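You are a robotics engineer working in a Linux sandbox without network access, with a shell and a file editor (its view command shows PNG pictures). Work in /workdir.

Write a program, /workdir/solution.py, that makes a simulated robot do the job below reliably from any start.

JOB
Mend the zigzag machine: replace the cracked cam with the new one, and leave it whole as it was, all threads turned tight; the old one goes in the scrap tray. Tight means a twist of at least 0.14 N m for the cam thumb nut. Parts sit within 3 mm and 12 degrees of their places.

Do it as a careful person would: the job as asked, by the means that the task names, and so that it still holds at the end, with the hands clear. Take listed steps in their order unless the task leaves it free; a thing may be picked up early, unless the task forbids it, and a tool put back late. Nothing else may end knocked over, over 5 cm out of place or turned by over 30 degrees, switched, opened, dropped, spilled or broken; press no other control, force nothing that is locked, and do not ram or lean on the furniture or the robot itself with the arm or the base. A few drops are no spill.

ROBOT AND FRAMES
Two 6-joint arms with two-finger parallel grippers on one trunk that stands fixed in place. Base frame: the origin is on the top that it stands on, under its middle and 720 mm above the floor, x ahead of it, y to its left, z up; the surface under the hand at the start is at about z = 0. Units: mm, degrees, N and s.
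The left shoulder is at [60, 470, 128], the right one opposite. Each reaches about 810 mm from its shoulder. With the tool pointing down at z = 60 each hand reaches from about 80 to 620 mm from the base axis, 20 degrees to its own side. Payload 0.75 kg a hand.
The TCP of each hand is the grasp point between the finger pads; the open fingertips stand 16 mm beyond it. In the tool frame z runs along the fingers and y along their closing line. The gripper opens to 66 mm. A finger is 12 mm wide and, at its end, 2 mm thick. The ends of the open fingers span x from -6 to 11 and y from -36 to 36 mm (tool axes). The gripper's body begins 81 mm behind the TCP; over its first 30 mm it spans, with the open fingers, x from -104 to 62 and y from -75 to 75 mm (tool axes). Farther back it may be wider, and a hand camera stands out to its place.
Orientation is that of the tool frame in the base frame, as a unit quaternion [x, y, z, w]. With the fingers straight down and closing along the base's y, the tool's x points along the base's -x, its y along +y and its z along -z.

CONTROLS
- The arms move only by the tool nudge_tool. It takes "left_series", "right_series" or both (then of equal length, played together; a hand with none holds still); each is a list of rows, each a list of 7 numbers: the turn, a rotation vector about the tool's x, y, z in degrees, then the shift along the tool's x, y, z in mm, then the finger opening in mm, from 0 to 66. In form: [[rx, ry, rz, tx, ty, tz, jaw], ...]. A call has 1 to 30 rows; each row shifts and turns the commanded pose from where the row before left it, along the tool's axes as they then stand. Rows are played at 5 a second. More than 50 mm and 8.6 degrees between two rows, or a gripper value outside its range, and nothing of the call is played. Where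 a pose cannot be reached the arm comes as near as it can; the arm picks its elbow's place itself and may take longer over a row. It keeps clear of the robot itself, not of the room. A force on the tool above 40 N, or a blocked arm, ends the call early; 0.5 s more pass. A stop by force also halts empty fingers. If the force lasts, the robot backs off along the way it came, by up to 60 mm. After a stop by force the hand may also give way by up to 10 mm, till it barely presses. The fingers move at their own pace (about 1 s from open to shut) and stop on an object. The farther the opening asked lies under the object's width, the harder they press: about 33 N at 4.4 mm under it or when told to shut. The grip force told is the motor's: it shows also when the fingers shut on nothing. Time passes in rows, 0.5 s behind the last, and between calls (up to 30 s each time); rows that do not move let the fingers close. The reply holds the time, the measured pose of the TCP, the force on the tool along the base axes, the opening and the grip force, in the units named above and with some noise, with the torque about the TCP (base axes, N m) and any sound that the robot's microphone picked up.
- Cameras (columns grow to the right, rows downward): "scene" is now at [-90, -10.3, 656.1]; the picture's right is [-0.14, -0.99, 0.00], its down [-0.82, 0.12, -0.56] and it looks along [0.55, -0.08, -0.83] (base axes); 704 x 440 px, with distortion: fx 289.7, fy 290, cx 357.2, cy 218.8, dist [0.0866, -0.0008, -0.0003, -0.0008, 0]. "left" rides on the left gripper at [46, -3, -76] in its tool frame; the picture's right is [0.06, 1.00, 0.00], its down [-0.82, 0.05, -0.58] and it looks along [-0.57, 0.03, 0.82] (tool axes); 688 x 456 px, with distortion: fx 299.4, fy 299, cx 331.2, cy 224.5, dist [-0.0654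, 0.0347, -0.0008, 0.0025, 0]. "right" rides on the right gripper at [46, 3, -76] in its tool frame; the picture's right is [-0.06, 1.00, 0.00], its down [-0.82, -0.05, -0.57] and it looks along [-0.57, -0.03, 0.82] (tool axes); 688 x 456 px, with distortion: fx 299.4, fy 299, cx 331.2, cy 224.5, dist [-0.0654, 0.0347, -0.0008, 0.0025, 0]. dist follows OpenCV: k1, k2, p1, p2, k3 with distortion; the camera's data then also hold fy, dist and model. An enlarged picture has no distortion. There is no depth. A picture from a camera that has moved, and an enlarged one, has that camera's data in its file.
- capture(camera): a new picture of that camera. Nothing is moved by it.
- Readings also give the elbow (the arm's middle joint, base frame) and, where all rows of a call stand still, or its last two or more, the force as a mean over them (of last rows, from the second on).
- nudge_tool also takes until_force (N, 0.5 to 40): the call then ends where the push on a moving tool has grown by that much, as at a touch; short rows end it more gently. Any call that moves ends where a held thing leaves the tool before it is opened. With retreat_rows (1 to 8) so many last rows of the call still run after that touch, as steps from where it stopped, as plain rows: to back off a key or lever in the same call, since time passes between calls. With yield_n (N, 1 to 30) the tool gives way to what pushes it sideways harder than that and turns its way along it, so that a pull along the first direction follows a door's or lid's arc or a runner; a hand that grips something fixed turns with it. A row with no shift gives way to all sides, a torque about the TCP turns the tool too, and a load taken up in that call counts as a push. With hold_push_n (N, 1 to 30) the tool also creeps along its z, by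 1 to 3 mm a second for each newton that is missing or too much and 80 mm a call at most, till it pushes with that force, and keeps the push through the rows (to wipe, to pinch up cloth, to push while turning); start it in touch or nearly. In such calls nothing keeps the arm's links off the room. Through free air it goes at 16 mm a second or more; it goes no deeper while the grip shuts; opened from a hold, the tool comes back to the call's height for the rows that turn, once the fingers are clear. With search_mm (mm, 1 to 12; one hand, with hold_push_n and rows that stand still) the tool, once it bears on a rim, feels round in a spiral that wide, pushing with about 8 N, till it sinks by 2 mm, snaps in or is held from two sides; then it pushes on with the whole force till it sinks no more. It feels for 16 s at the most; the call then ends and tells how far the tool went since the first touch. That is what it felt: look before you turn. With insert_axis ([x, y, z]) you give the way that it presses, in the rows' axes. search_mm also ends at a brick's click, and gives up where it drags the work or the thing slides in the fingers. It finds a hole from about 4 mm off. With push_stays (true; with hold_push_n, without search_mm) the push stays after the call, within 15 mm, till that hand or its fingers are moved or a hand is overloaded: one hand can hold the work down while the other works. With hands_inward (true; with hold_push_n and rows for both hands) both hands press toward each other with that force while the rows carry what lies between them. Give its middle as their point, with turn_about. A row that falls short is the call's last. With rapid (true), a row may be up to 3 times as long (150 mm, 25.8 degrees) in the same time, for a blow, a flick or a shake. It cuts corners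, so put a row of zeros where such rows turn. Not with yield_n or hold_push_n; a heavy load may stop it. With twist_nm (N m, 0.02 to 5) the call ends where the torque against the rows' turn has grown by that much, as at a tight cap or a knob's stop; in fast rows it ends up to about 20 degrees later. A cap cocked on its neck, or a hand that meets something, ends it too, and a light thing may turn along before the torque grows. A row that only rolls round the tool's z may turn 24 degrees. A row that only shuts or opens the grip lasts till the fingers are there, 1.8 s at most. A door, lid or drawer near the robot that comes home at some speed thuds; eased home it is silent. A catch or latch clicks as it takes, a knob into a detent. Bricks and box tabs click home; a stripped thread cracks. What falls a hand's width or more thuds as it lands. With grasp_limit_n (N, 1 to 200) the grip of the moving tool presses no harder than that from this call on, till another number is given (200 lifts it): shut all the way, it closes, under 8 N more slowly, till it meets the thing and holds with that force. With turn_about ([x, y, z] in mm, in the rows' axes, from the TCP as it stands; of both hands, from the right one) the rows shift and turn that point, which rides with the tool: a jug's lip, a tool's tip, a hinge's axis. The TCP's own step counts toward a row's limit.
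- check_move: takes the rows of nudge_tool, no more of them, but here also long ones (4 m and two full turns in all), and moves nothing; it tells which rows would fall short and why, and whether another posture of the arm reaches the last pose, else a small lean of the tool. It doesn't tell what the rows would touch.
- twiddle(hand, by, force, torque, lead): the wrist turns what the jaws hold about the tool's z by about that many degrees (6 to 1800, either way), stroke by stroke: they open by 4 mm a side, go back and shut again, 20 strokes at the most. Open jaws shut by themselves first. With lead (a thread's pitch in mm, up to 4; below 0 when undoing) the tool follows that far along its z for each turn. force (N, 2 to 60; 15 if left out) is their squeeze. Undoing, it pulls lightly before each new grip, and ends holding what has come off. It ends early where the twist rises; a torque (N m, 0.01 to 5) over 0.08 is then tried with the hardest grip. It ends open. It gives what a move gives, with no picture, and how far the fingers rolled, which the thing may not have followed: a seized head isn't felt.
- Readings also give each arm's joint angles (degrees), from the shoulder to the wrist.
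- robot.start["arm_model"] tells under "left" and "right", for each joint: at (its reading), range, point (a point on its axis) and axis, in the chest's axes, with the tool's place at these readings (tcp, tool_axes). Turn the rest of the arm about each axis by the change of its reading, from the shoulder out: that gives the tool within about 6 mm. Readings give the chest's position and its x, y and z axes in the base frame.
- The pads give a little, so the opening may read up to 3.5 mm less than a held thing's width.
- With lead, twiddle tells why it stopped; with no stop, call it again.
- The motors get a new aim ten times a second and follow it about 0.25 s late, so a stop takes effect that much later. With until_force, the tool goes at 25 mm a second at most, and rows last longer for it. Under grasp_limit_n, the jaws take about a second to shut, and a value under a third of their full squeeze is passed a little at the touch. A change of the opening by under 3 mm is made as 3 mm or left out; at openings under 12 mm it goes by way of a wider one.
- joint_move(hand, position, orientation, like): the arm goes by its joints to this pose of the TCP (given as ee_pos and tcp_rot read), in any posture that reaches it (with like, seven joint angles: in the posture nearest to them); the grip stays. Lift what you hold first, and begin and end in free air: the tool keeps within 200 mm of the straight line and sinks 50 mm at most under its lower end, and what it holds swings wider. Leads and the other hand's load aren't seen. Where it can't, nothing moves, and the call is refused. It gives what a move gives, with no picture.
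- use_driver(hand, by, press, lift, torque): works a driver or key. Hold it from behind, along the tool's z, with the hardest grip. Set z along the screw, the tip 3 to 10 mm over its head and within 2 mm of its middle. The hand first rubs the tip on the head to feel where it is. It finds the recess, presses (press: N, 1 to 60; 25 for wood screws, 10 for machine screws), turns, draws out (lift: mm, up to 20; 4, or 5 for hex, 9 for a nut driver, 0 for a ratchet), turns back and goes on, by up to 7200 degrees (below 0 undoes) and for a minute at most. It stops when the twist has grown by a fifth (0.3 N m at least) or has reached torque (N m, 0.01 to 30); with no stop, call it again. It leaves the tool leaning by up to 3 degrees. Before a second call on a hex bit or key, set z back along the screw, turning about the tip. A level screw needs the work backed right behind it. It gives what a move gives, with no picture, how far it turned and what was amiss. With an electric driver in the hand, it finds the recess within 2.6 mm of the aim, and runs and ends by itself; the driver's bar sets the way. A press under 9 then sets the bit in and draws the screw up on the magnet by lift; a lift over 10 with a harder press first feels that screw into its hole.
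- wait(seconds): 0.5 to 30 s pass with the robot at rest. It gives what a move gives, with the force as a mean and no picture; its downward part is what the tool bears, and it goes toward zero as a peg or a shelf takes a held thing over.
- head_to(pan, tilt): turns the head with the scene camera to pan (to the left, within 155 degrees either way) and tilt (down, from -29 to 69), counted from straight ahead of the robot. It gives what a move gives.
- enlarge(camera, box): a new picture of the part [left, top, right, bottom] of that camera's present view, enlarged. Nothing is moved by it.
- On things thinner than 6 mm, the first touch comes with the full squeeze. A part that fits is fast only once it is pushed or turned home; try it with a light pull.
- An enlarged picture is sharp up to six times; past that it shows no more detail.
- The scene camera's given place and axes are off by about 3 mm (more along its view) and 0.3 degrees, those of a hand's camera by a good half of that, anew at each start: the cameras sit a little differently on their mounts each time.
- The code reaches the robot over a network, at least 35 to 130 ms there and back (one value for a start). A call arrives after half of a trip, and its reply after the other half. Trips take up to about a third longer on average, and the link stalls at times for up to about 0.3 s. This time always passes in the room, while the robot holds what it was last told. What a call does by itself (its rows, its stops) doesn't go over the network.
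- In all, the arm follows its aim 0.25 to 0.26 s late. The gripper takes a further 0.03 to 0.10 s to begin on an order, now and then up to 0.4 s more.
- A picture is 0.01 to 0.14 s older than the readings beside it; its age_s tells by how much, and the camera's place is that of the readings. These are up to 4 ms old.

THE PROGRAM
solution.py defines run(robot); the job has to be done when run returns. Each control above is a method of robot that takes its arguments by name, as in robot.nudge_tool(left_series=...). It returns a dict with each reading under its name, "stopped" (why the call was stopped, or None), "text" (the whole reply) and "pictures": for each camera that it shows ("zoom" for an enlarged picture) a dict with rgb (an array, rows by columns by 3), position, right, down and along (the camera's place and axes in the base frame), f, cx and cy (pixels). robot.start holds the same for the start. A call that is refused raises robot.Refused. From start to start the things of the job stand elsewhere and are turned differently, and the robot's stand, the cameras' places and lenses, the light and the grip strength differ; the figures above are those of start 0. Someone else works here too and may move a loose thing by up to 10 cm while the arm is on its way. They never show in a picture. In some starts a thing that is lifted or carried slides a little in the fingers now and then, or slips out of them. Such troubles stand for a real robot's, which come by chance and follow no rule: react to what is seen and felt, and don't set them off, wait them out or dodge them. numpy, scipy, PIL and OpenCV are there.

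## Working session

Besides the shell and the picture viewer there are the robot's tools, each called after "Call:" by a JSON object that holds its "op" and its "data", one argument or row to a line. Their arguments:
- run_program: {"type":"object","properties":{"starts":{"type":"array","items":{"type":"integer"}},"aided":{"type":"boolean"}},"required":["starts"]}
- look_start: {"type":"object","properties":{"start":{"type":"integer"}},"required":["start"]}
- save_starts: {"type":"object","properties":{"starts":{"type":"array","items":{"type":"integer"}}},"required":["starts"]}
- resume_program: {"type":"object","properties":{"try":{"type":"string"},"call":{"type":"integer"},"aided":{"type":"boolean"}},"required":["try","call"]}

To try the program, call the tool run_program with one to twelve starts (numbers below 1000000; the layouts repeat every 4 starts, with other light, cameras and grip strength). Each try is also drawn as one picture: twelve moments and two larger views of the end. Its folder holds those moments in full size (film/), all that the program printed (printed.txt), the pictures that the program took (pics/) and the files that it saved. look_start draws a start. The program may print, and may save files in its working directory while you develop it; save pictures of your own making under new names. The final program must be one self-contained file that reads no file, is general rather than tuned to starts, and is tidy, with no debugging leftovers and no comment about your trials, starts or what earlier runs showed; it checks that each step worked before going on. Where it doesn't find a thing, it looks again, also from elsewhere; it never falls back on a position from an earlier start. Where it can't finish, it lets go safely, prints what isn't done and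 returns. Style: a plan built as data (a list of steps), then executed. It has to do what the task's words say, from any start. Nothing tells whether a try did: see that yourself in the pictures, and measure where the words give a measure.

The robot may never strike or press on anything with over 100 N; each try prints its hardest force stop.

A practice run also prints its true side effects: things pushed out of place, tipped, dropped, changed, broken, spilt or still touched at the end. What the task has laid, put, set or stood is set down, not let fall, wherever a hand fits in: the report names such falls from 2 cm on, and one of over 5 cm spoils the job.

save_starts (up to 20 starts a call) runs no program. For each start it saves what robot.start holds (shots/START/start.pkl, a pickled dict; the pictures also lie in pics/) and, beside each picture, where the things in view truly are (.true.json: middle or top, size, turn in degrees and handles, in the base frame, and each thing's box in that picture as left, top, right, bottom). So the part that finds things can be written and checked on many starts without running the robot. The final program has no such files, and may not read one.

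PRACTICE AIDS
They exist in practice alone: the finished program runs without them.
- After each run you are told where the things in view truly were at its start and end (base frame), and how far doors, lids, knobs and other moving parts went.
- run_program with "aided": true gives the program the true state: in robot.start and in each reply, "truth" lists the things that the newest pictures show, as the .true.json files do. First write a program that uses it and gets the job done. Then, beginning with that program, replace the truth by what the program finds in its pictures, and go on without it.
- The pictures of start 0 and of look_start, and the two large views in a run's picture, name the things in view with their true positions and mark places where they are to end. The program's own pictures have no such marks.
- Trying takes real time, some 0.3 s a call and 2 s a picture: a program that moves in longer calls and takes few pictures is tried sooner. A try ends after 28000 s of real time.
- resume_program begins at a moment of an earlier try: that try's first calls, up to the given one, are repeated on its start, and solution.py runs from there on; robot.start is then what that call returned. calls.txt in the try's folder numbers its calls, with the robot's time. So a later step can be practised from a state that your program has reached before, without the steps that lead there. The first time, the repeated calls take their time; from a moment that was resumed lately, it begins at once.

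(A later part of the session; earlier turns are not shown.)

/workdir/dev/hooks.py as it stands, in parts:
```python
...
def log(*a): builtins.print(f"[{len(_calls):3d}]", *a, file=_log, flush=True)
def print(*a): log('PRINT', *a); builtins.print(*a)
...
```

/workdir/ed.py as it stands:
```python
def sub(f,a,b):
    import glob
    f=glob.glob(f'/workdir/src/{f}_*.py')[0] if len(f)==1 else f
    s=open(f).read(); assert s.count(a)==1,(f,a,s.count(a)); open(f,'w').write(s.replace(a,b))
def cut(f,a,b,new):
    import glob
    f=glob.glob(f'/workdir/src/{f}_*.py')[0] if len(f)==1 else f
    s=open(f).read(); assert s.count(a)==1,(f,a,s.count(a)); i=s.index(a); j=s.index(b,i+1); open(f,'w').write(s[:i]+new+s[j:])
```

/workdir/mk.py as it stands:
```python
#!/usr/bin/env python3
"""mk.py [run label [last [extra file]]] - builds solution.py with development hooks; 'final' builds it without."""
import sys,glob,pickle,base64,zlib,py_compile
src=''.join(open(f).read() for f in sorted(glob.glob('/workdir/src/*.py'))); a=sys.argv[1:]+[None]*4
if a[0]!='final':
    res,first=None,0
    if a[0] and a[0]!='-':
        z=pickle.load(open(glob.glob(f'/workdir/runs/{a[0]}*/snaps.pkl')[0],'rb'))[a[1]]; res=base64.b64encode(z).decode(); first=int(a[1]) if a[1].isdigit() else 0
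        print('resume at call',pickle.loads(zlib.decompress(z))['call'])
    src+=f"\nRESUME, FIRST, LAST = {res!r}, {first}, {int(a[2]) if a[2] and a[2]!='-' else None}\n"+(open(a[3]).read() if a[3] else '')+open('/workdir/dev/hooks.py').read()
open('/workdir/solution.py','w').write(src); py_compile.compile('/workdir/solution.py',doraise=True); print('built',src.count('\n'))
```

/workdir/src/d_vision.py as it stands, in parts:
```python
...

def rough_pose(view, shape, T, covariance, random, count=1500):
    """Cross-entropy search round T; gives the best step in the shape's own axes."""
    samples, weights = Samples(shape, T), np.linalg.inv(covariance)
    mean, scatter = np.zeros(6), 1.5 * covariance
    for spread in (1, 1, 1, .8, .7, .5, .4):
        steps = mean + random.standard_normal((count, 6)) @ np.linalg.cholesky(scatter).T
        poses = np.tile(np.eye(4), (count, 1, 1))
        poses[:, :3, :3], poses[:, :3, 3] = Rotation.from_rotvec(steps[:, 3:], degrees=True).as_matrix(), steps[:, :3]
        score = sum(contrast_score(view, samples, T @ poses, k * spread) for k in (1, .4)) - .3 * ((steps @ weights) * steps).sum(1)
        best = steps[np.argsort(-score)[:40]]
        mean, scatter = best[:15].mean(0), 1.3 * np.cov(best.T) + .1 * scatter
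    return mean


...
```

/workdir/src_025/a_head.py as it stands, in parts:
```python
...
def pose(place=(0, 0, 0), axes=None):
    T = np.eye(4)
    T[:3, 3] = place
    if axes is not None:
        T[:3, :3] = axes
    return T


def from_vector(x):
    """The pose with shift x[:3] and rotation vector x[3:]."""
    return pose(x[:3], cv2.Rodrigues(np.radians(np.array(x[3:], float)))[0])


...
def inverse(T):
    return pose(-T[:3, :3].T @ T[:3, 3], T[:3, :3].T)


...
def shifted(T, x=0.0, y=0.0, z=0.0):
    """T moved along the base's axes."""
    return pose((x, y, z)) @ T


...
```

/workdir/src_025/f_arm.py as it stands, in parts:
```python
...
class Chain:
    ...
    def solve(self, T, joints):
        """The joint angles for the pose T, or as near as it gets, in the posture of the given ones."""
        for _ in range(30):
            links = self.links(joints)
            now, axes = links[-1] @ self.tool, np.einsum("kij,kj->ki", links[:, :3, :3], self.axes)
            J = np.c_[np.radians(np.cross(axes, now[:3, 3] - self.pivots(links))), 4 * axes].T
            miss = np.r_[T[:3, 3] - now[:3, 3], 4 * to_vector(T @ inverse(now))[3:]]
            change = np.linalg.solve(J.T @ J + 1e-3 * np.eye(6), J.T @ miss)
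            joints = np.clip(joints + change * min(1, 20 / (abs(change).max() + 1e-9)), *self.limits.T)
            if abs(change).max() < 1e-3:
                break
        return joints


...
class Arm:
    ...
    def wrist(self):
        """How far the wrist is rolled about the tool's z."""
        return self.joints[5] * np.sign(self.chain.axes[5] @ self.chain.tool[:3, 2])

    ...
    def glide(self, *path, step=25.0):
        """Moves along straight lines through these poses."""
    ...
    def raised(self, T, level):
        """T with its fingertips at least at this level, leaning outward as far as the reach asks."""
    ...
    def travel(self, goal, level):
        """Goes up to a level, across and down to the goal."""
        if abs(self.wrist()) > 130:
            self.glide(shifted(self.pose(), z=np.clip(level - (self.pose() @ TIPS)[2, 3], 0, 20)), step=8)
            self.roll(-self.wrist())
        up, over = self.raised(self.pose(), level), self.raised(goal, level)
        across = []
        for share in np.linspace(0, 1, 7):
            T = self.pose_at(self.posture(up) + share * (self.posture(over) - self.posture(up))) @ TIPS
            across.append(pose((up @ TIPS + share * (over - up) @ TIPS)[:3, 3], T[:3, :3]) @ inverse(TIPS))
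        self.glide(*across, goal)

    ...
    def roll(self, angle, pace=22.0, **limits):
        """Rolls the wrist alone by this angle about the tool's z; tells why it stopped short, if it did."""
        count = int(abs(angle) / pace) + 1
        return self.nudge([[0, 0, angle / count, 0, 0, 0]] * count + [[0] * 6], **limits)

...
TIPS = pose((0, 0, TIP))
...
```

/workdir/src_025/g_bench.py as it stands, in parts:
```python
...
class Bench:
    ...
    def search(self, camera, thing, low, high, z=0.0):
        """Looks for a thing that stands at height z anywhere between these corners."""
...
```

```bash
cd /workdir && python3 - <<'E'
from ed import *
sub('d',"random, count=1500)","random, count=1200)")
sub('f',"""            self.glide(shifted(self.pose(), z=np.clip(level - (self.pose() @ TIPS)[2, 3], 0, 20)), step=8)
            self.roll(-self.wrist())
""","""            unroll = from_vector([0, 0, 0, 0, 0, -self.wrist()])
            self.glide(self.raised(self.pose() @ unroll, min(level, (self.pose() @ TIPS)[2, 3] + 20)) @ inverse(unroll), step=8)
            self.roll(-self.wrist())
""")
sub('f',"J.T @ J + 1e-3 * np.eye(6), J.T @ miss)","J.T @ J + (1e-3 + min(miss @ miss, 400) / 400) * np.eye(6), J.T @ miss)")
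sub('f',"for _ in range(30):\n            links","for _ in range(40):\n            links")
E
grep -n "glide\|roll\|trim" runs/025_start22/log.txt | tail -8 | cut -c1-200; cat tl.py | head -20; ls shots | head -30
```

```text
109:[114]   l trim t=178 tips [194.2   8.5 239.7] miss [ 1.2 -0.2 -2.7] [ 1.2  1.3 -0. ] q [  74   30   41    2  109 -134] F [2.1, -5.2, -0.1] jaw 33.7/0.1
110:[115]   l trim t=179 tips [194.6   9.  241.6] miss [ 1.7  0.3 -0.8] [1.1 1.  0.1] q [  74   30   41    1  109 -134] F [-0.6, 4.9, -7.1] jaw 33.7/0.1
111:[116]   l trim t=180 tips [193.9   8.6 243.2] miss [ 1.  -0.1  0.8] [0.9 1.1 0.1] q [  74   30   40    1  109 -134] F [-0.1, 2.8, -4.0] jaw 33.7/0.1
113:[118]   l roll t=185 tips [196.8   8.7 244.7] [-270.] {} -> None T [-0.09, -0.16, -0.05] q [ 74  30  40   1 109 136] F [-1.6, 10.3, -2.9] jaw 20.7/32.7
115:[120]   l glide t=187 tips [197.4   9.  251.1] miss [0.4 0.3 0.2] [-0.1 -0.  -0.1] q [ 74  31  37   1 111 136] F [-5.2, 17.8, -9.5] jaw 20.7/33.4
117:[122]   l glide t=189 tips [197.6   8.2 255.7] miss [ 0.6 -0.5 -1. ] [ 0. -0. -0.] q [ 74  32  34   1 112 136] F [-2.9, 11.1, -6.8] jaw 20.7/33.1
118:[123]   l glide t=190 tips [197.6   7.9 274.8] miss [ 0.  -0.3 -0.7] [-0.2  0.1 -0.1] q [ 74  38  18   1 122 136] F [-2.1, 8.3, -3.9] jaw 20.7/33.1
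119:[124]   l roll t=193 tips [197.2   8.1 275.2] [136.] {} -> None T [-0.05, -0.03, 0.16] q [ 74  42  11   1 126   1] F [-3.1, 5.7, -1.5] jaw 20.7/33.3
import numpy as np, json, cv2, glob, pickle
from PIL import Image, ImageDraw
from scipy.spatial.transform import Rotation as Rot
np.set_printoptions(precision=2,suppress=True,linewidth=200)
def load(f):
    f=f.replace('.png','')
    c=json.load(open(f+'.json'))
    for k in('position','right','down','along'):c[k]=np.array(c[k],float)
    c['rgb']=np.array(Image.open(f+'.png').convert('RGB')); return c
def projP(c,P):
    d=P-c['position']; z=d@c['along']; x=d@c['right']/z; y=d@c['down']/z
    D=c.get('dist')
    if D is not None:
        r=x*x+y*y;k=1+D[0]*r+D[1]*r*r
        x,y=x*k+2*D[2]*x*y+D[3]*(r+2*x*x),y*k+D[2]*(r+2*y*y)+2*D[3]*x*y
    return np.stack([c['f']*x+c['cx'],c.get('fy',c['f'])*y+c['cy']],-1)
def ortho(c,z,x0,x1,y0,y1,s=4,grid=10):
    # image up = +x, right = -y
    xs=x1-(np.arange(int((x1-x0)*s))+.5)/s; ys=y1-(np.arange(int((y1-y0)*s))+.5)/s
    X,Y=np.meshgrid(xs,ys,indexing='ij'); uv=projP(c,np.stack([X,Y,0*X+z],-1)).astype(np.float32)
0
1
10
11
12
13
14
15
16
17
18
19
2
3
4
5
6
7
8
9
```

```bash
cd /workdir && cat > summ.py <<'E'
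import sys,glob,re
for d in sorted(glob.glob(f'/workdir/runs/{sys.argv[1]}_start*'),key=lambda s:int(s.split('start')[1])):
    L=open(d+'/log.txt').read().split('\n'); n=[l for l in L if l.startswith('[')][-1][:5]
    bad=[l for l in L if 'BAD' in l]; wig=sum('WIGGLE' in l for l in L); tw=[re.search(r'twist of (\S+)',l)[1] for l in L if 'holds a twist' in l]
    print(d.split('/')[-1],n,'BAD',len(bad),'wiggles',wig,'twist',tw,'DONE' if any('PRINT Done' in l for l in L) else '*** NOT DONE')
    odd=[l for l in L if ('PRINT' in l and 'Done' not in l and 'holds a twist' not in l) or ('STOPPED' in l and 'twist' not in l) or 'REFUSED' in l or 'Traceback' in l or ('NOTE' in l and re.search('thud|crack|left the|slip',l))]
    for l in odd[:6]: print('     ',l[:170])
E
python3 summ.py 025 | head -40; ./mk.py
```

```text
025_start11 [525] BAD 1 wiggles 1 twist ['0.30'] DONE
      [196] PRINT lay the cracked cam in the scrap tray: the tray is not where it was
      [443] STOPPED nudge_tool stopped in row 7 (left hand): the torque grew by the amount asked; the commanded pose is now the measured one
025_start12 [491] BAD 0 wiggles 0 twist ['0.27'] DONE
      [413] STOPPED nudge_tool stopped in row 18 (left hand): the torque grew by the amount asked; the commanded pose is now the measured one
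025_start13 [454] BAD 0 wiggles 3 twist ['0.30'] DONE
      [380] STOPPED nudge_tool stopped in row 6 (left hand): the torque grew by the amount asked; the commanded pose is now the measured one
025_start14 [474] BAD 0 wiggles 1 twist ['0.21'] DONE
      [397] STOPPED nudge_tool stopped in row 4 (left hand): the torque grew by the amount asked; the commanded pose is now the measured one
025_start15 [528] BAD 0 wiggles 2 twist ['0.25'] DONE
      [414] STOPPED nudge_tool stopped in row 4 (left hand): the torque grew by the amount asked; the commanded pose is now the measured one
      [448] STOPPED nudge_tool stopped in row 3 (left hand): the torque grew by the amount asked; the commanded pose is now the measured one
025_start16 [476] BAD 0 wiggles 0 twist ['0.22'] DONE
      [389] STOPPED nudge_tool stopped in row 6 (left hand): the torque grew by the amount asked; the commanded pose is now the measured one
025_start17 [477] BAD 1 wiggles 0 twist ['0.26'] DONE
      [401] STOPPED nudge_tool stopped in row 3 (left hand): the torque grew by the amount asked; the commanded pose is now the measured one
025_start18 [467] BAD 0 wiggles 1 twist ['0.18'] DONE
      [387] STOPPED nudge_tool stopped in row 5 (left hand): the torque grew by the amount asked; the commanded pose is now the measured one
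025_start19 [516] BAD 3 wiggles 0 twist ['0.22'] DONE
      [222] PRINT fit the new cam: the new cam is not where it was
      [435] STOPPED nudge_tool stopped in row 4 (left hand): the torque grew by the amount asked; the commanded pose is now the measured one
025_start20 [495] BAD 0 wiggles 0 twist ['0.27'] DONE
      [411] STOPPED nudge_tool stopped in row 3 (left hand): the torque grew by the amount asked; the commanded pose is now the measured one
025_start21 [481] BAD 0 wiggles 0 twist ['0.29'] DONE
      [403] STOPPED nudge_tool stopped in row 4 (left hand): the torque grew by the amount asked; the commanded pose is now the measured one
025_start22 [124] BAD 0 wiggles 0 twist [] *** NOT DONE
      [124] PRINT undo the thumb nut: the left arm does not reach [197.   9. 292.]
      [124] PRINT while freeing the left hand: the left arm does not reach [197.   9. 292.]
      [124] PRINT while freeing the left hand: the left arm does not reach [197.   9. 292.]
      [124] PRINT while freeing the left hand: the left arm does not reach [197.   9. 292.]
      [124] PRINT undo the thumb nut: the left arm does not reach [197.   9. 292.]
      [124] PRINT while freeing the left hand: the left arm does not reach [197.   9. 292.]
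built 1649
```

Call:
{"op": "run_program", "data": {
  "starts": [22,23,24,25,26,27,28,29,30,31,32,33],
  "aided": true
}}

```text
start 22: the program ran to its end; ended at 718 s after 480 calls; force stops 0; side effects: none; picture: runs/026_start22/film.png
truly, at the start (base frame, mm): new cam middle [165.0, 320.0, 8.0], turned -65.0 degrees; top cover middle [195.0, 57.0, 230.0], turned -90.0 degrees; scrap tray top [145.0, -260.0, 4.0], turned -90.0 degrees; leaflet middle [464.0, -315.0, 133.0], turned -74.0 degrees; fabric bolt middle [360.0, -800.0, 203.0], turned -91.0 degrees; scrap tray middle [145.0, -260.0, 13.0], turned -90.0 degrees
truly, at the end (base frame, mm): top cover middle [196.0, 57.0, 230.0], turned -90.0 degrees; cracked cam middle [151.0, -258.0, 12.0], turned -112.0 degrees; scrap tray top [145.0, -260.0, 4.0], turned -90.0 degrees; leaflet middle [464.0, -315.0, 133.0], turned -74.0 degrees; fabric bolt middle [360.0, -800.0, 203.0], turned -91.0 degrees; scrap tray middle [145.0, -260.0, 13.0], turned -90.0 degrees
the nut holds a twist of 0.23 N m
Done: the new cam is in, the machine is whole and the cracked cam lies in the tray.

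start 23: the program ran to its end; ended at 786 s after 551 calls; force stops 0; side effects: none; picture: runs/026_start23/film.png
truly, at the start (base frame, mm): new cam middle [165.0, 320.0, 8.0], turned -65.0 degrees; top cover middle [195.0, 57.0, 230.0], turned -90.0 degrees; scrap tray top [145.0, -260.0, 4.0], turned -90.0 degrees; leaflet middle [427.0, -336.0, 133.0], turned -93.0 degrees; fabric bolt middle [360.0, -800.0, 203.0], turned -91.0 degrees; scrap tray middle [145.0, -260.0, 13.0], turned -90.0 degrees
truly, at the end (base frame, mm): top cover middle [195.0, 57.0, 230.0], turned -90.0 degrees; cracked cam middle [148.0, -255.0, 12.0], turned -110.0 degrees; scrap tray top [145.0, -260.0, 4.0], turned -90.0 degrees; leaflet middle [427.0, -336.0, 133.0], turned -93.0 degrees; fabric bolt middle [360.0, -800.0, 203.0], turned -91.0 degrees; scrap tray middle [145.0, -260.0, 13.0], turned -90.0 degrees
the nut holds a twist of 0.23 N m
put the cover back: the left arm was stopped: stopped in row 4 (left hand): the held thing left the tool; the commanded pose is now the measured one
put the cover back: the left arm was stopped: stopped in row 6 (left hand): the held thing left the tool; the commanded pose is now the measured one
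Done: the new cam is in, the machine is whole and the cracked cam lies in the tray.

start 24: the program ran to its end; ended at 676 s after 487 calls; force stops 0; side effects: none; picture: runs/026_start24/film.png
truly, at the start (base frame, mm): new cam middle [165.0, 320.0, 8.0], turned -65.0 degrees; top cover middle [195.0, 57.0, 230.0], turned -90.0 degrees; scrap tray top [145.0, -260.0, 4.0], turned -90.0 degrees; leaflet middle [411.0, -307.0, 133.0], turned -86.0 degrees; fabric bolt middle [360.0, -800.0, 203.0], turned -91.0 degrees; scrap tray middle [145.0, -260.0, 13.0], turned -90.0 degrees
truly, at the end (base frame, mm): top cover middle [195.0, 58.0, 230.0], turned -90.0 degrees; cracked cam middle [149.0, -255.0, 12.0], turned -111.0 degrees; scrap tray top [145.0, -260.0, 4.0], turned -90.0 degrees; leaflet middle [411.0, -307.0, 133.0], turned -86.0 degrees; fabric bolt middle [360.0, -800.0, 203.0], turned -91.0 degrees; scrap tray middle [145.0, -260.0, 13.0], turned -90.0 degrees
the nut holds a twist of 0.23 N m
Done: the new cam is in, the machine is whole and the cracked cam lies in the tray.

start 25: the program ran to its end; ended at 687 s after 478 calls; force stops 0; side effects: none; picture: runs/026_start25/film.png
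truly, at the start (base frame, mm): new cam middle [165.0, 320.0, 8.0], turned -65.0 degrees; top cover middle [195.0, 57.0, 230.0], turned -90.0 degrees; scrap tray top [145.0, -260.0, 4.0], turned -90.0 degrees; leaflet middle [425.0, -315.0, 133.0], turned -81.0 degrees; fabric bolt middle [360.0, -800.0, 203.0], turned -91.0 degrees; scrap tray middle [145.0, -260.0, 13.0], turned -90.0 degrees
truly, at the end (base frame, mm): top cover middle [195.0, 58.0, 230.0], turned -90.0 degrees; cracked cam middle [149.0, -255.0, 12.0], turned -110.0 degrees; scrap tray top [145.0, -260.0, 4.0], turned -90.0 degrees; leaflet middle [425.0, -315.0, 133.0], turned -81.0 degrees; fabric bolt middle [360.0, -800.0, 203.0], turned -91.0 degrees; scrap tray middle [145.0, -260.0, 13.0], turned -90.0 degrees
screw the thumb nut on tight: the nut is not where it was
the nut holds a twist of 0.21 N m
Done: the new cam is in, the machine is whole and the cracked cam lies in the tray.

start 26: the program ran to its end; ended at 710 s after 495 calls; force stops 0; side effects: none; picture: runs/026_start26/film.png
truly, at the start (base frame, mm): new cam middle [165.0, 320.0, 8.0], turned -65.0 degrees; top cover middle [195.0, 57.0, 230.0], turned -90.0 degrees; scrap tray top [145.0, -260.0, 4.0], turned -90.0 degrees; leaflet middle [464.0, -315.0, 133.0], turned -74.0 degrees; fabric bolt middle [360.0, -800.0, 203.0], turned -91.0 degrees; scrap tray middle [145.0, -260.0, 13.0], turned -90.0 degrees
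truly, at the end (base frame, mm): top cover middle [195.0, 57.0, 230.0], turned -90.0 degrees; cracked cam middle [149.0, -259.0, 12.0], turned -111.0 degrees; scrap tray top [145.0, -260.0, 4.0], turned -90.0 degrees; leaflet middle [464.0, -315.0, 133.0], turned -74.0 degrees; fabric bolt middle [360.0, -800.0, 203.0], turned -91.0 degrees; scrap tray middle [145.0, -260.0, 13.0], turned -90.0 degrees
the nut holds a twist of 0.30 N m
Done: the new cam is in, the machine is whole and the cracked cam lies in the tray.

start 27: the program ran to its end; ended at 686 s after 498 calls; force stops 0; side effects: none; picture: runs/026_start27/film.png
truly, at the start (base frame, mm): new cam middle [165.0, 320.0, 8.0], turned -65.0 degrees; top cover middle [195.0, 57.0, 230.0], turned -90.0 degrees; scrap tray top [145.0, -260.0, 4.0], turned -90.0 degrees; leaflet middle [427.0, -336.0, 133.0], turned -93.0 degrees; fabric bolt middle [360.0, -800.0, 203.0], turned -91.0 degrees; scrap tray middle [145.0, -260.0, 13.0], turned -90.0 degrees
truly, at the end (base frame, mm): top cover middle [195.0, 57.0, 230.0], turned -90.0 degrees; cracked cam middle [147.0, -256.0, 12.0], turned -110.0 degrees; scrap tray top [145.0, -260.0, 4.0], turned -90.0 degrees; leaflet middle [427.0, -336.0, 133.0], turned -93.0 degrees; fabric bolt middle [360.0, -800.0, 203.0], turned -91.0 degrees; scrap tray middle [145.0, -260.0, 13.0], turned -90.0 degrees
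the nut holds a twist of 0.19 N m
Done: the new cam is in, the machine is whole and the cracked cam lies in the tray.

start 28: the program ran to its end; ended at 692 s after 493 calls; force stops 0; side effects: none; picture: runs/026_start28/film.png
truly, at the start (base frame, mm): new cam middle [165.0, 320.0, 8.0], turned -65.0 degrees; top cover middle [195.0, 57.0, 230.0], turned -90.0 degrees; scrap tray top [145.0, -260.0, 4.0], turned -90.0 degrees; leaflet middle [411.0, -307.0, 133.0], turned -86.0 degrees; fabric bolt middle [360.0, -800.0, 203.0], turned -91.0 degrees; scrap tray middle [145.0, -260.0, 13.0], turned -90.0 degrees
truly, at the end (base frame, mm): top cover middle [195.0, 57.0, 230.0], turned -90.0 degrees; cracked cam middle [148.0, -255.0, 12.0], turned -110.0 degrees; scrap tray top [145.0, -260.0, 4.0], turned -90.0 degrees; leaflet middle [411.0, -307.0, 133.0], turned -86.0 degrees; fabric bolt middle [360.0, -800.0, 203.0], turned -91.0 degrees; scrap tray middle [145.0, -260.0, 13.0], turned -90.0 degrees
take the scallop cam off: the left arm was stopped: stopped in row 7 (left hand): the held thing left the tool; the commanded pose is now the measured one
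the nut holds a twist of 0.31 N m
Done: the new cam is in, the machine is whole and the cracked cam lies in the tray.

start 29: the program ran to its end; ended at 671 s after 496 calls; force stops 0; side effects: none; picture: runs/026_start29/film.png
truly, at the start (base frame, mm): new cam middle [165.0, 320.0, 8.0], turned -65.0 degrees; top cover middle [195.0, 57.0, 230.0], turned -90.0 degrees; scrap tray top [145.0, -260.0, 4.0], turned -90.0 degrees; leaflet middle [425.0, -315.0, 133.0], turned -81.0 degrees; fabric bolt middle [360.0, -800.0, 203.0], turned -91.0 degrees; scrap tray middle [145.0, -260.0, 13.0], turned -90.0 degrees
truly, at the end (base frame, mm): top cover middle [195.0, 58.0, 230.0], turned -90.0 degrees; cracked cam middle [148.0, -255.0, 12.0], turned -110.0 degrees; scrap tray top [145.0, -260.0, 4.0], turned -90.0 degrees; leaflet middle [425.0, -315.0, 133.0], turned -81.0 degrees; fabric bolt middle [360.0, -800.0, 203.0], turned -91.0 degrees; scrap tray middle [145.0, -260.0, 13.0], turned -90.0 degrees
the nut holds a twist of 0.22 N m
Done: the new cam is in, the machine is whole and the cracked cam lies in the tray.

start 30: the program ran to its end; ended at 717 s after 494 calls; force stops 0; side effects: none; picture: runs/026_start30/film.png
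truly, at the start (base frame, mm): new cam middle [165.0, 320.0, 8.0], turned -65.0 degrees; top cover middle [195.0, 57.0, 230.0], turned -90.0 degrees; scrap tray top [145.0, -260.0, 4.0], turned -90.0 degrees; leaflet middle [464.0, -315.0, 133.0], turned -74.0 degrees; fabric bolt middle [360.0, -800.0, 203.0], turned -91.0 degrees; scrap tray middle [145.0, -260.0, 13.0], turned -90.0 degrees
truly, at the end (base frame, mm): top cover middle [195.0, 58.0, 230.0], turned -90.0 degrees; cracked cam middle [149.0, -260.0, 12.0], turned -112.0 degrees; scrap tray top [145.0, -260.0, 4.0], turned -90.0 degrees; leaflet middle [464.0, -315.0, 133.0], turned -74.0 degrees; fabric bolt middle [360.0, -800.0, 203.0], turned -91.0 degrees; scrap tray middle [145.0, -260.0, 13.0], turned -90.0 degrees
the nut holds a twist of 0.25 N m
Done: the new cam is in, the machine is whole and the cracked cam lies in the tray.

start 31: the program ran to its end; ended at 691 s after 489 calls; force stops 0; side effects: none; picture: runs/026_start31/film.png
truly, at the start (base frame, mm): new cam middle [165.0, 320.0, 8.0], turned -65.0 degrees; top cover middle [195.0, 57.0, 230.0], turned -90.0 degrees; scrap tray top [145.0, -260.0, 4.0], turned -90.0 degrees; leaflet middle [427.0, -336.0, 133.0], turned -93.0 degrees; fabric bolt middle [360.0, -800.0, 203.0], turned -91.0 degrees; scrap tray middle [145.0, -260.0, 13.0], turned -90.0 degrees
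truly, at the end (base frame, mm): top cover middle [195.0, 57.0, 230.0], turned -90.0 degrees; cracked cam middle [148.0, -255.0, 12.0], turned -111.0 degrees; scrap tray top [145.0, -260.0, 4.0], turned -90.0 degrees; leaflet middle [427.0, -336.0, 133.0], turned -93.0 degrees; fabric bolt middle [360.0, -800.0, 203.0], turned -91.0 degrees; scrap tray middle [145.0, -260.0, 13.0], turned -90.0 degrees
the nut holds a twist of 0.23 N m
Done: the new cam is in, the machine is whole and the cracked cam lies in the tray.

start 32: the program ran to its end; ended at 761 s after 545 calls; force stops 0; side effects: none; picture: runs/026_start32/film.png
truly, at the start (base frame, mm): new cam middle [165.0, 320.0, 8.0], turned -65.0 degrees; top cover middle [195.0, 57.0, 230.0], turned -90.0 degrees; scrap tray top [145.0, -260.0, 4.0], turned -90.0 degrees; leaflet middle [411.0, -307.0, 133.0], turned -86.0 degrees; fabric bolt middle [360.0, -800.0, 203.0], turned -91.0 degrees; scrap tray middle [145.0, -260.0, 13.0], turned -90.0 degrees
truly, at the end (base frame, mm): top cover middle [195.0, 57.0, 230.0], turned -90.0 degrees; cracked cam middle [148.0, -257.0, 12.0], turned -111.0 degrees; scrap tray top [145.0, -260.0, 4.0], turned -90.0 degrees; leaflet middle [411.0, -307.0, 133.0], turned -86.0 degrees; fabric bolt middle [360.0, -800.0, 203.0], turned -91.0 degrees; scrap tray middle [145.0, -260.0, 13.0], turned -90.0 degrees
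undo the thumb nut: the left arm was stopped: stopped in row 3 (left hand): the held thing left the tool; the commanded pose is now the measured one
undo the thumb nut: the fingers slid off the nut
the nut holds a twist of 0.29 N m
Done: the new cam is in, the machine is whole and the cracked cam lies in the tray.

start 33: the program ran to its end; ended at 728 s after 503 calls; force stops 0; side effects: none; picture: runs/026_start33/film.png
truly, at the start (base frame, mm): new cam middle [165.0, 320.0, 8.0], turned -65.0 degrees; top cover middle [195.0, 57.0, 230.0], turned -90.0 degrees; scrap tray top [145.0, -260.0, 4.0], turned -90.0 degrees; leaflet middle [425.0, -315.0, 133.0], turned -81.0 degrees; fabric bolt middle [360.0, -800.0, 203.0], turned -91.0 degrees; scrap tray middle [145.0, -260.0, 13.0], turned -90.0 degrees
truly, at the end (base frame, mm): top cover middle [195.0, 58.0, 230.0], turned -90.0 degrees; cracked cam middle [147.0, -258.0, 12.0], turned -110.0 degrees; scrap tray top [145.0, -260.0, 4.0], turned -90.0 degrees; leaflet middle [425.0, -315.0, 133.0], turned -81.0 degrees; fabric bolt middle [360.0, -800.0, 203.0], turned -91.0 degrees; scrap tray middle [145.0, -260.0, 13.0], turned -90.0 degrees
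screw the thumb nut on tight: the left arm was stopped: stopped in row 6 (left hand): the held thing left the tool; the commanded pose is now the measured one
the nut holds a twist of 0.28 N m
Done: the new cam is in, the machine is whole and the cracked cam lies in the tray.
```

```bash
cd /workdir; sed -i "s/and 'twist' not in l)/and 'torque grew' not in l and 'held thing left' not in l)/" summ.py; python3 summ.py 026 | cut -c1-150; for s in 23 28 32 33; do echo "== $s"; grep -B2 -A1 "held thing left" runs/026_start$s/log.txt | grep -v "PRINT" | cut -c1-190; done
```

```text
026_start22 [480] BAD 0 wiggles 2 twist ['0.23'] DONE
026_start23 [551] BAD 4 wiggles 1 twist ['0.23'] DONE
      [477] NOTE nudge_tool {} | stopped in row 4 (left hand): the held thing left the tool; the commanded pose is now the measured one
      [477] PRINT put the cover back: the left arm was stopped: stopped in row 4 (left hand): the held thing left the tool; the commanded pose is now 
      [497] NOTE nudge_tool {} | stopped in row 6 (left hand): the held thing left the tool; the commanded pose is now the measured one
      [497] PRINT put the cover back: the left arm was stopped: stopped in row 6 (left hand): the held thing left the tool; the commanded pose is now 
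026_start24 [487] BAD 0 wiggles 0 twist ['0.23'] DONE
026_start25 [478] BAD 4 wiggles 0 twist ['0.21'] DONE
      [305] PRINT screw the thumb nut on tight: the nut is not where it was
026_start26 [495] BAD 0 wiggles 1 twist ['0.30'] DONE
026_start27 [498] BAD 0 wiggles 2 twist ['0.19'] DONE
026_start28 [493] BAD 2 wiggles 2 twist ['0.31'] DONE
      [150] NOTE nudge_tool {} | stopped in row 7 (left hand): the held thing left the tool; the commanded pose is now the measured one
      [150] PRINT take the scallop cam off: the left arm was stopped: stopped in row 7 (left hand): the held thing left the tool; the commanded pose i
026_start29 [496] BAD 0 wiggles 0 twist ['0.22'] DONE
026_start30 [494] BAD 0 wiggles 2 twist ['0.25'] DONE
026_start31 [489] BAD 0 wiggles 3 twist ['0.23'] DONE
026_start32 [545] BAD 1 wiggles 1 twist ['0.29'] DONE
      [114] NOTE nudge_tool {} | stopped in row 3 (left hand): the held thing left the tool; the commanded pose is now the measured one
      [114] PRINT undo the thumb nut: the left arm was stopped: stopped in row 3 (left hand): the held thing left the tool; the commanded pose is now 
      [144] NOTE nudge_tool {} | stopped in row 7 (left hand): the held thing left the tool; the commanded pose is now the measured one
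      [144] PRINT undo the thumb nut: the fingers slid off the nut
026_start33 [503] BAD 2 wiggles 1 twist ['0.28'] DONE
      [317] NOTE nudge_tool {} | stopped in row 6 (left hand): the held thing left the tool; the commanded pose is now the measured one
      [317] PRINT screw the thumb nut on tight: the left arm was stopped: stopped in row 6 (left hand): the held thing left the tool; the commanded po
== 23
[475]   see#147 cover by left: ok  sup 0.94 n 30 sh [1.  0.8] step [ 0.9 -0.7 -0.1  0.1 -0.3  0.1] m2 1.1 -> [475.7 451.4  -0.8] yaw 45.3 tilt 0.2 TRUE [478.0, 453.0, 40.0] yaw 45.0 tilt 0 z
[476]   l glide t=674 tips [477.2 448.5  84.2] miss [-0.6 -0.4 -2.5] [ 0.2  0.5 -0.6] q [  0  11 102   6  60 -47] F [1.8, -0.3, -8.2] jaw 13.5/33.4
[477] STOPPED nudge_tool stopped in row 4 (left hand): the held thing left the tool; the commanded pose is now the measured one
[477] NOTE nudge_tool {} | stopped in row 4 (left hand): the held thing left the tool; the commanded pose is now the measured one
[478]   l glide t=681 tips [301.3 470.6 310. ] miss [1.  0.3 2.5] [-0.  -0.2  0.2] q [  0 -19  91  -2 108   2] F [6.3, 1.7, 4.7] jaw 0.0/19.6
--
[495]   l set_jaw t=703 tips [479.4 448.8  65.4] [0] {} -> 13.5 T [-0.13, 0.17, -0.03] q [  0  12 103   6  57 -49] F [1.2, 1.3, 4.4] jaw 13.5/32.7
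[496]   see#157 cover by left: ok  sup 0.94 n 31 sh [1.   0.81] step [ 0.1 -0.5 -0.2  0.  -0.2  0. ] m2 0.3 -> [477.6 451.    0.1] yaw 43.4 tilt 0.1 TRUE [480.0, 453.0, 40.0] yaw 43.0 tilt 0
[497] STOPPED nudge_tool stopped in row 6 (left hand): the held thing left the tool; the commanded pose is now the measured one
[497] NOTE nudge_tool {} | stopped in row 6 (left hand): the held thing left the tool; the commanded pose is now the measured one
[498]   l glide t=711 tips [301.  469.7 308.5] miss [ 0.7 -0.6  1. ] [ 0.3 -0.4  0.1] q [  1 -19  91  -3 108   3] F [4.3, 0.3, 3.5] jaw 0.0/25.9
== 28
[147]   see#48 scallop cam by left: ok  sup 1.00 n 30 sh [1. 0. 1.] step [ 0.2  0.6  0.5  0.1 -0.2  0.1] m2 0.8 -> [195.5   4.2 218.1] yaw 0.2 tilt 0.5 TRUE [195.0, 5.0, 225.0] yaw 0.0 tilt 
[148]   l glide t=220 tips [195.4   2.8 264.4] miss [-0.4  0.7  2.5] [-0.2 -0.1 -0.2] q [76 21 54 -6 95 -2] F [-3.3, 13.5, -7.6] jaw 24.4/32.7
[150] STOPPED nudge_tool stopped in row 7 (left hand): the held thing left the tool; the commanded pose is now the measured one
[150] NOTE nudge_tool {} | stopped in row 7 (left hand): the held thing left the tool; the commanded pose is now the measured one
[151]   l glide t=234 tips [297.9 473.5 306.4] miss [-1.9  2.1 -1.1] [-0.5  0.3  0.2] q [  1 -19  91  -6 109  -1] F [-4.9, 1.5, -6.2] jaw 0.0/25.5
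== 32
[112]   l glide t=171 tips [194.6   1.3 250.5] miss [-0.5  0.7  0.4] [-0.1  0.  -0.1] q [ 76  32  36  -5 112 136] F [-3.8, 16.3, -9.5] jaw 20.5/33.0
[113]   see#33 nut by left: ok  sup 0.97 n 34 sh [0.95 1.  ] step [-0.1  0.2  0.2 -0.3  0.3 -0. ] m2 0.1 -> [193.6  -1.  246.6] yaw 137.3 tilt 0.6 TRUE [194.0, 6.0, 252.0] yaw 3.0 tilt 0 z [
[114] STOPPED nudge_tool stopped in row 3 (left hand): the held thing left the tool; the commanded pose is now the measured one
[114] NOTE nudge_tool {} | stopped in row 3 (left hand): the held thing left the tool; the commanded pose is now the measured one
[115]   l glide t=175 tips [194.6   2.3 273.8] miss [0.2 0.  0.8] [-0.2 -0.3 -0.2] q [ 76  38  21  -6 121 136] F [-2.9, 11.9, -6.9] jaw 0.0/25.8
--
[142]   l trim t=208 tips [191.3   1.  245. ] miss [0.6 0.9 2. ] [ 1.2  0.5 -0.2] q [  76   34   35   -6  113 -135] F [-0.2, 1.0, -5.2] jaw 33.8/0.1
[143]   l set_jaw t=210 tips [189.9   0.2 245.9] [0] {} -> 20.5 T [0.09, -0.09, -0.03] q [  76   34   35   -6  113 -135] F [0.4, -1.8, 0.4] jaw 20.5/32.8
[144] STOPPED nudge_tool stopped in row 7 (left hand): the held thing left the tool; the commanded pose is now the measured one
[144] NOTE nudge_tool {} | stopped in row 7 (left hand): the held thing left the tool; the commanded pose is now the measured one
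[144]   l roll t=212 tips [180.4  -4.3 247.2] [-270.] {} -> stopped in row 7 (left hand): the held thing left the tool; the commanded pose is now the measured one T [0.02, -0.05, 0.09] q [ 7
== 33
[315]   l set_jaw t=444 tips [351.5 386.1   2.7] [0] {} -> 20.5 T [-0.09, -0.01, -0.04] q [ 17   5 128  -1  46   0] F [-1.3, 0.9, 2.1] jaw 20.5/33.1
[316]   see#119 nut by left: ok  sup 1.00 n 36 sh [1. 1.] step [ 0.8  0.8 -0.2 -0.2 -0.1 -0. ] m2 1.1 -> [347.7 386.9  -0.3] yaw 60.1 tilt 0.1 TRUE [351.0, 386.0, 6.0] yaw -72.0 tilt 0 z [0.
[317] STOPPED nudge_tool stopped in row 6 (left hand): the held thing left the tool; the commanded pose is now the measured one
[317] NOTE nudge_tool {} | stopped in row 6 (left hand): the held thing left the tool; the commanded pose is now the measured one
[318]   l glide t=451 tips [299.7 469.9 306.5] miss [-0.6  0.1 -0.8] [ 0.3  0.1 -0.2] q [  1 -19  91  -1 108  -2] F [2.5, 0.2, -0.9] jaw 0.0/25.9
```

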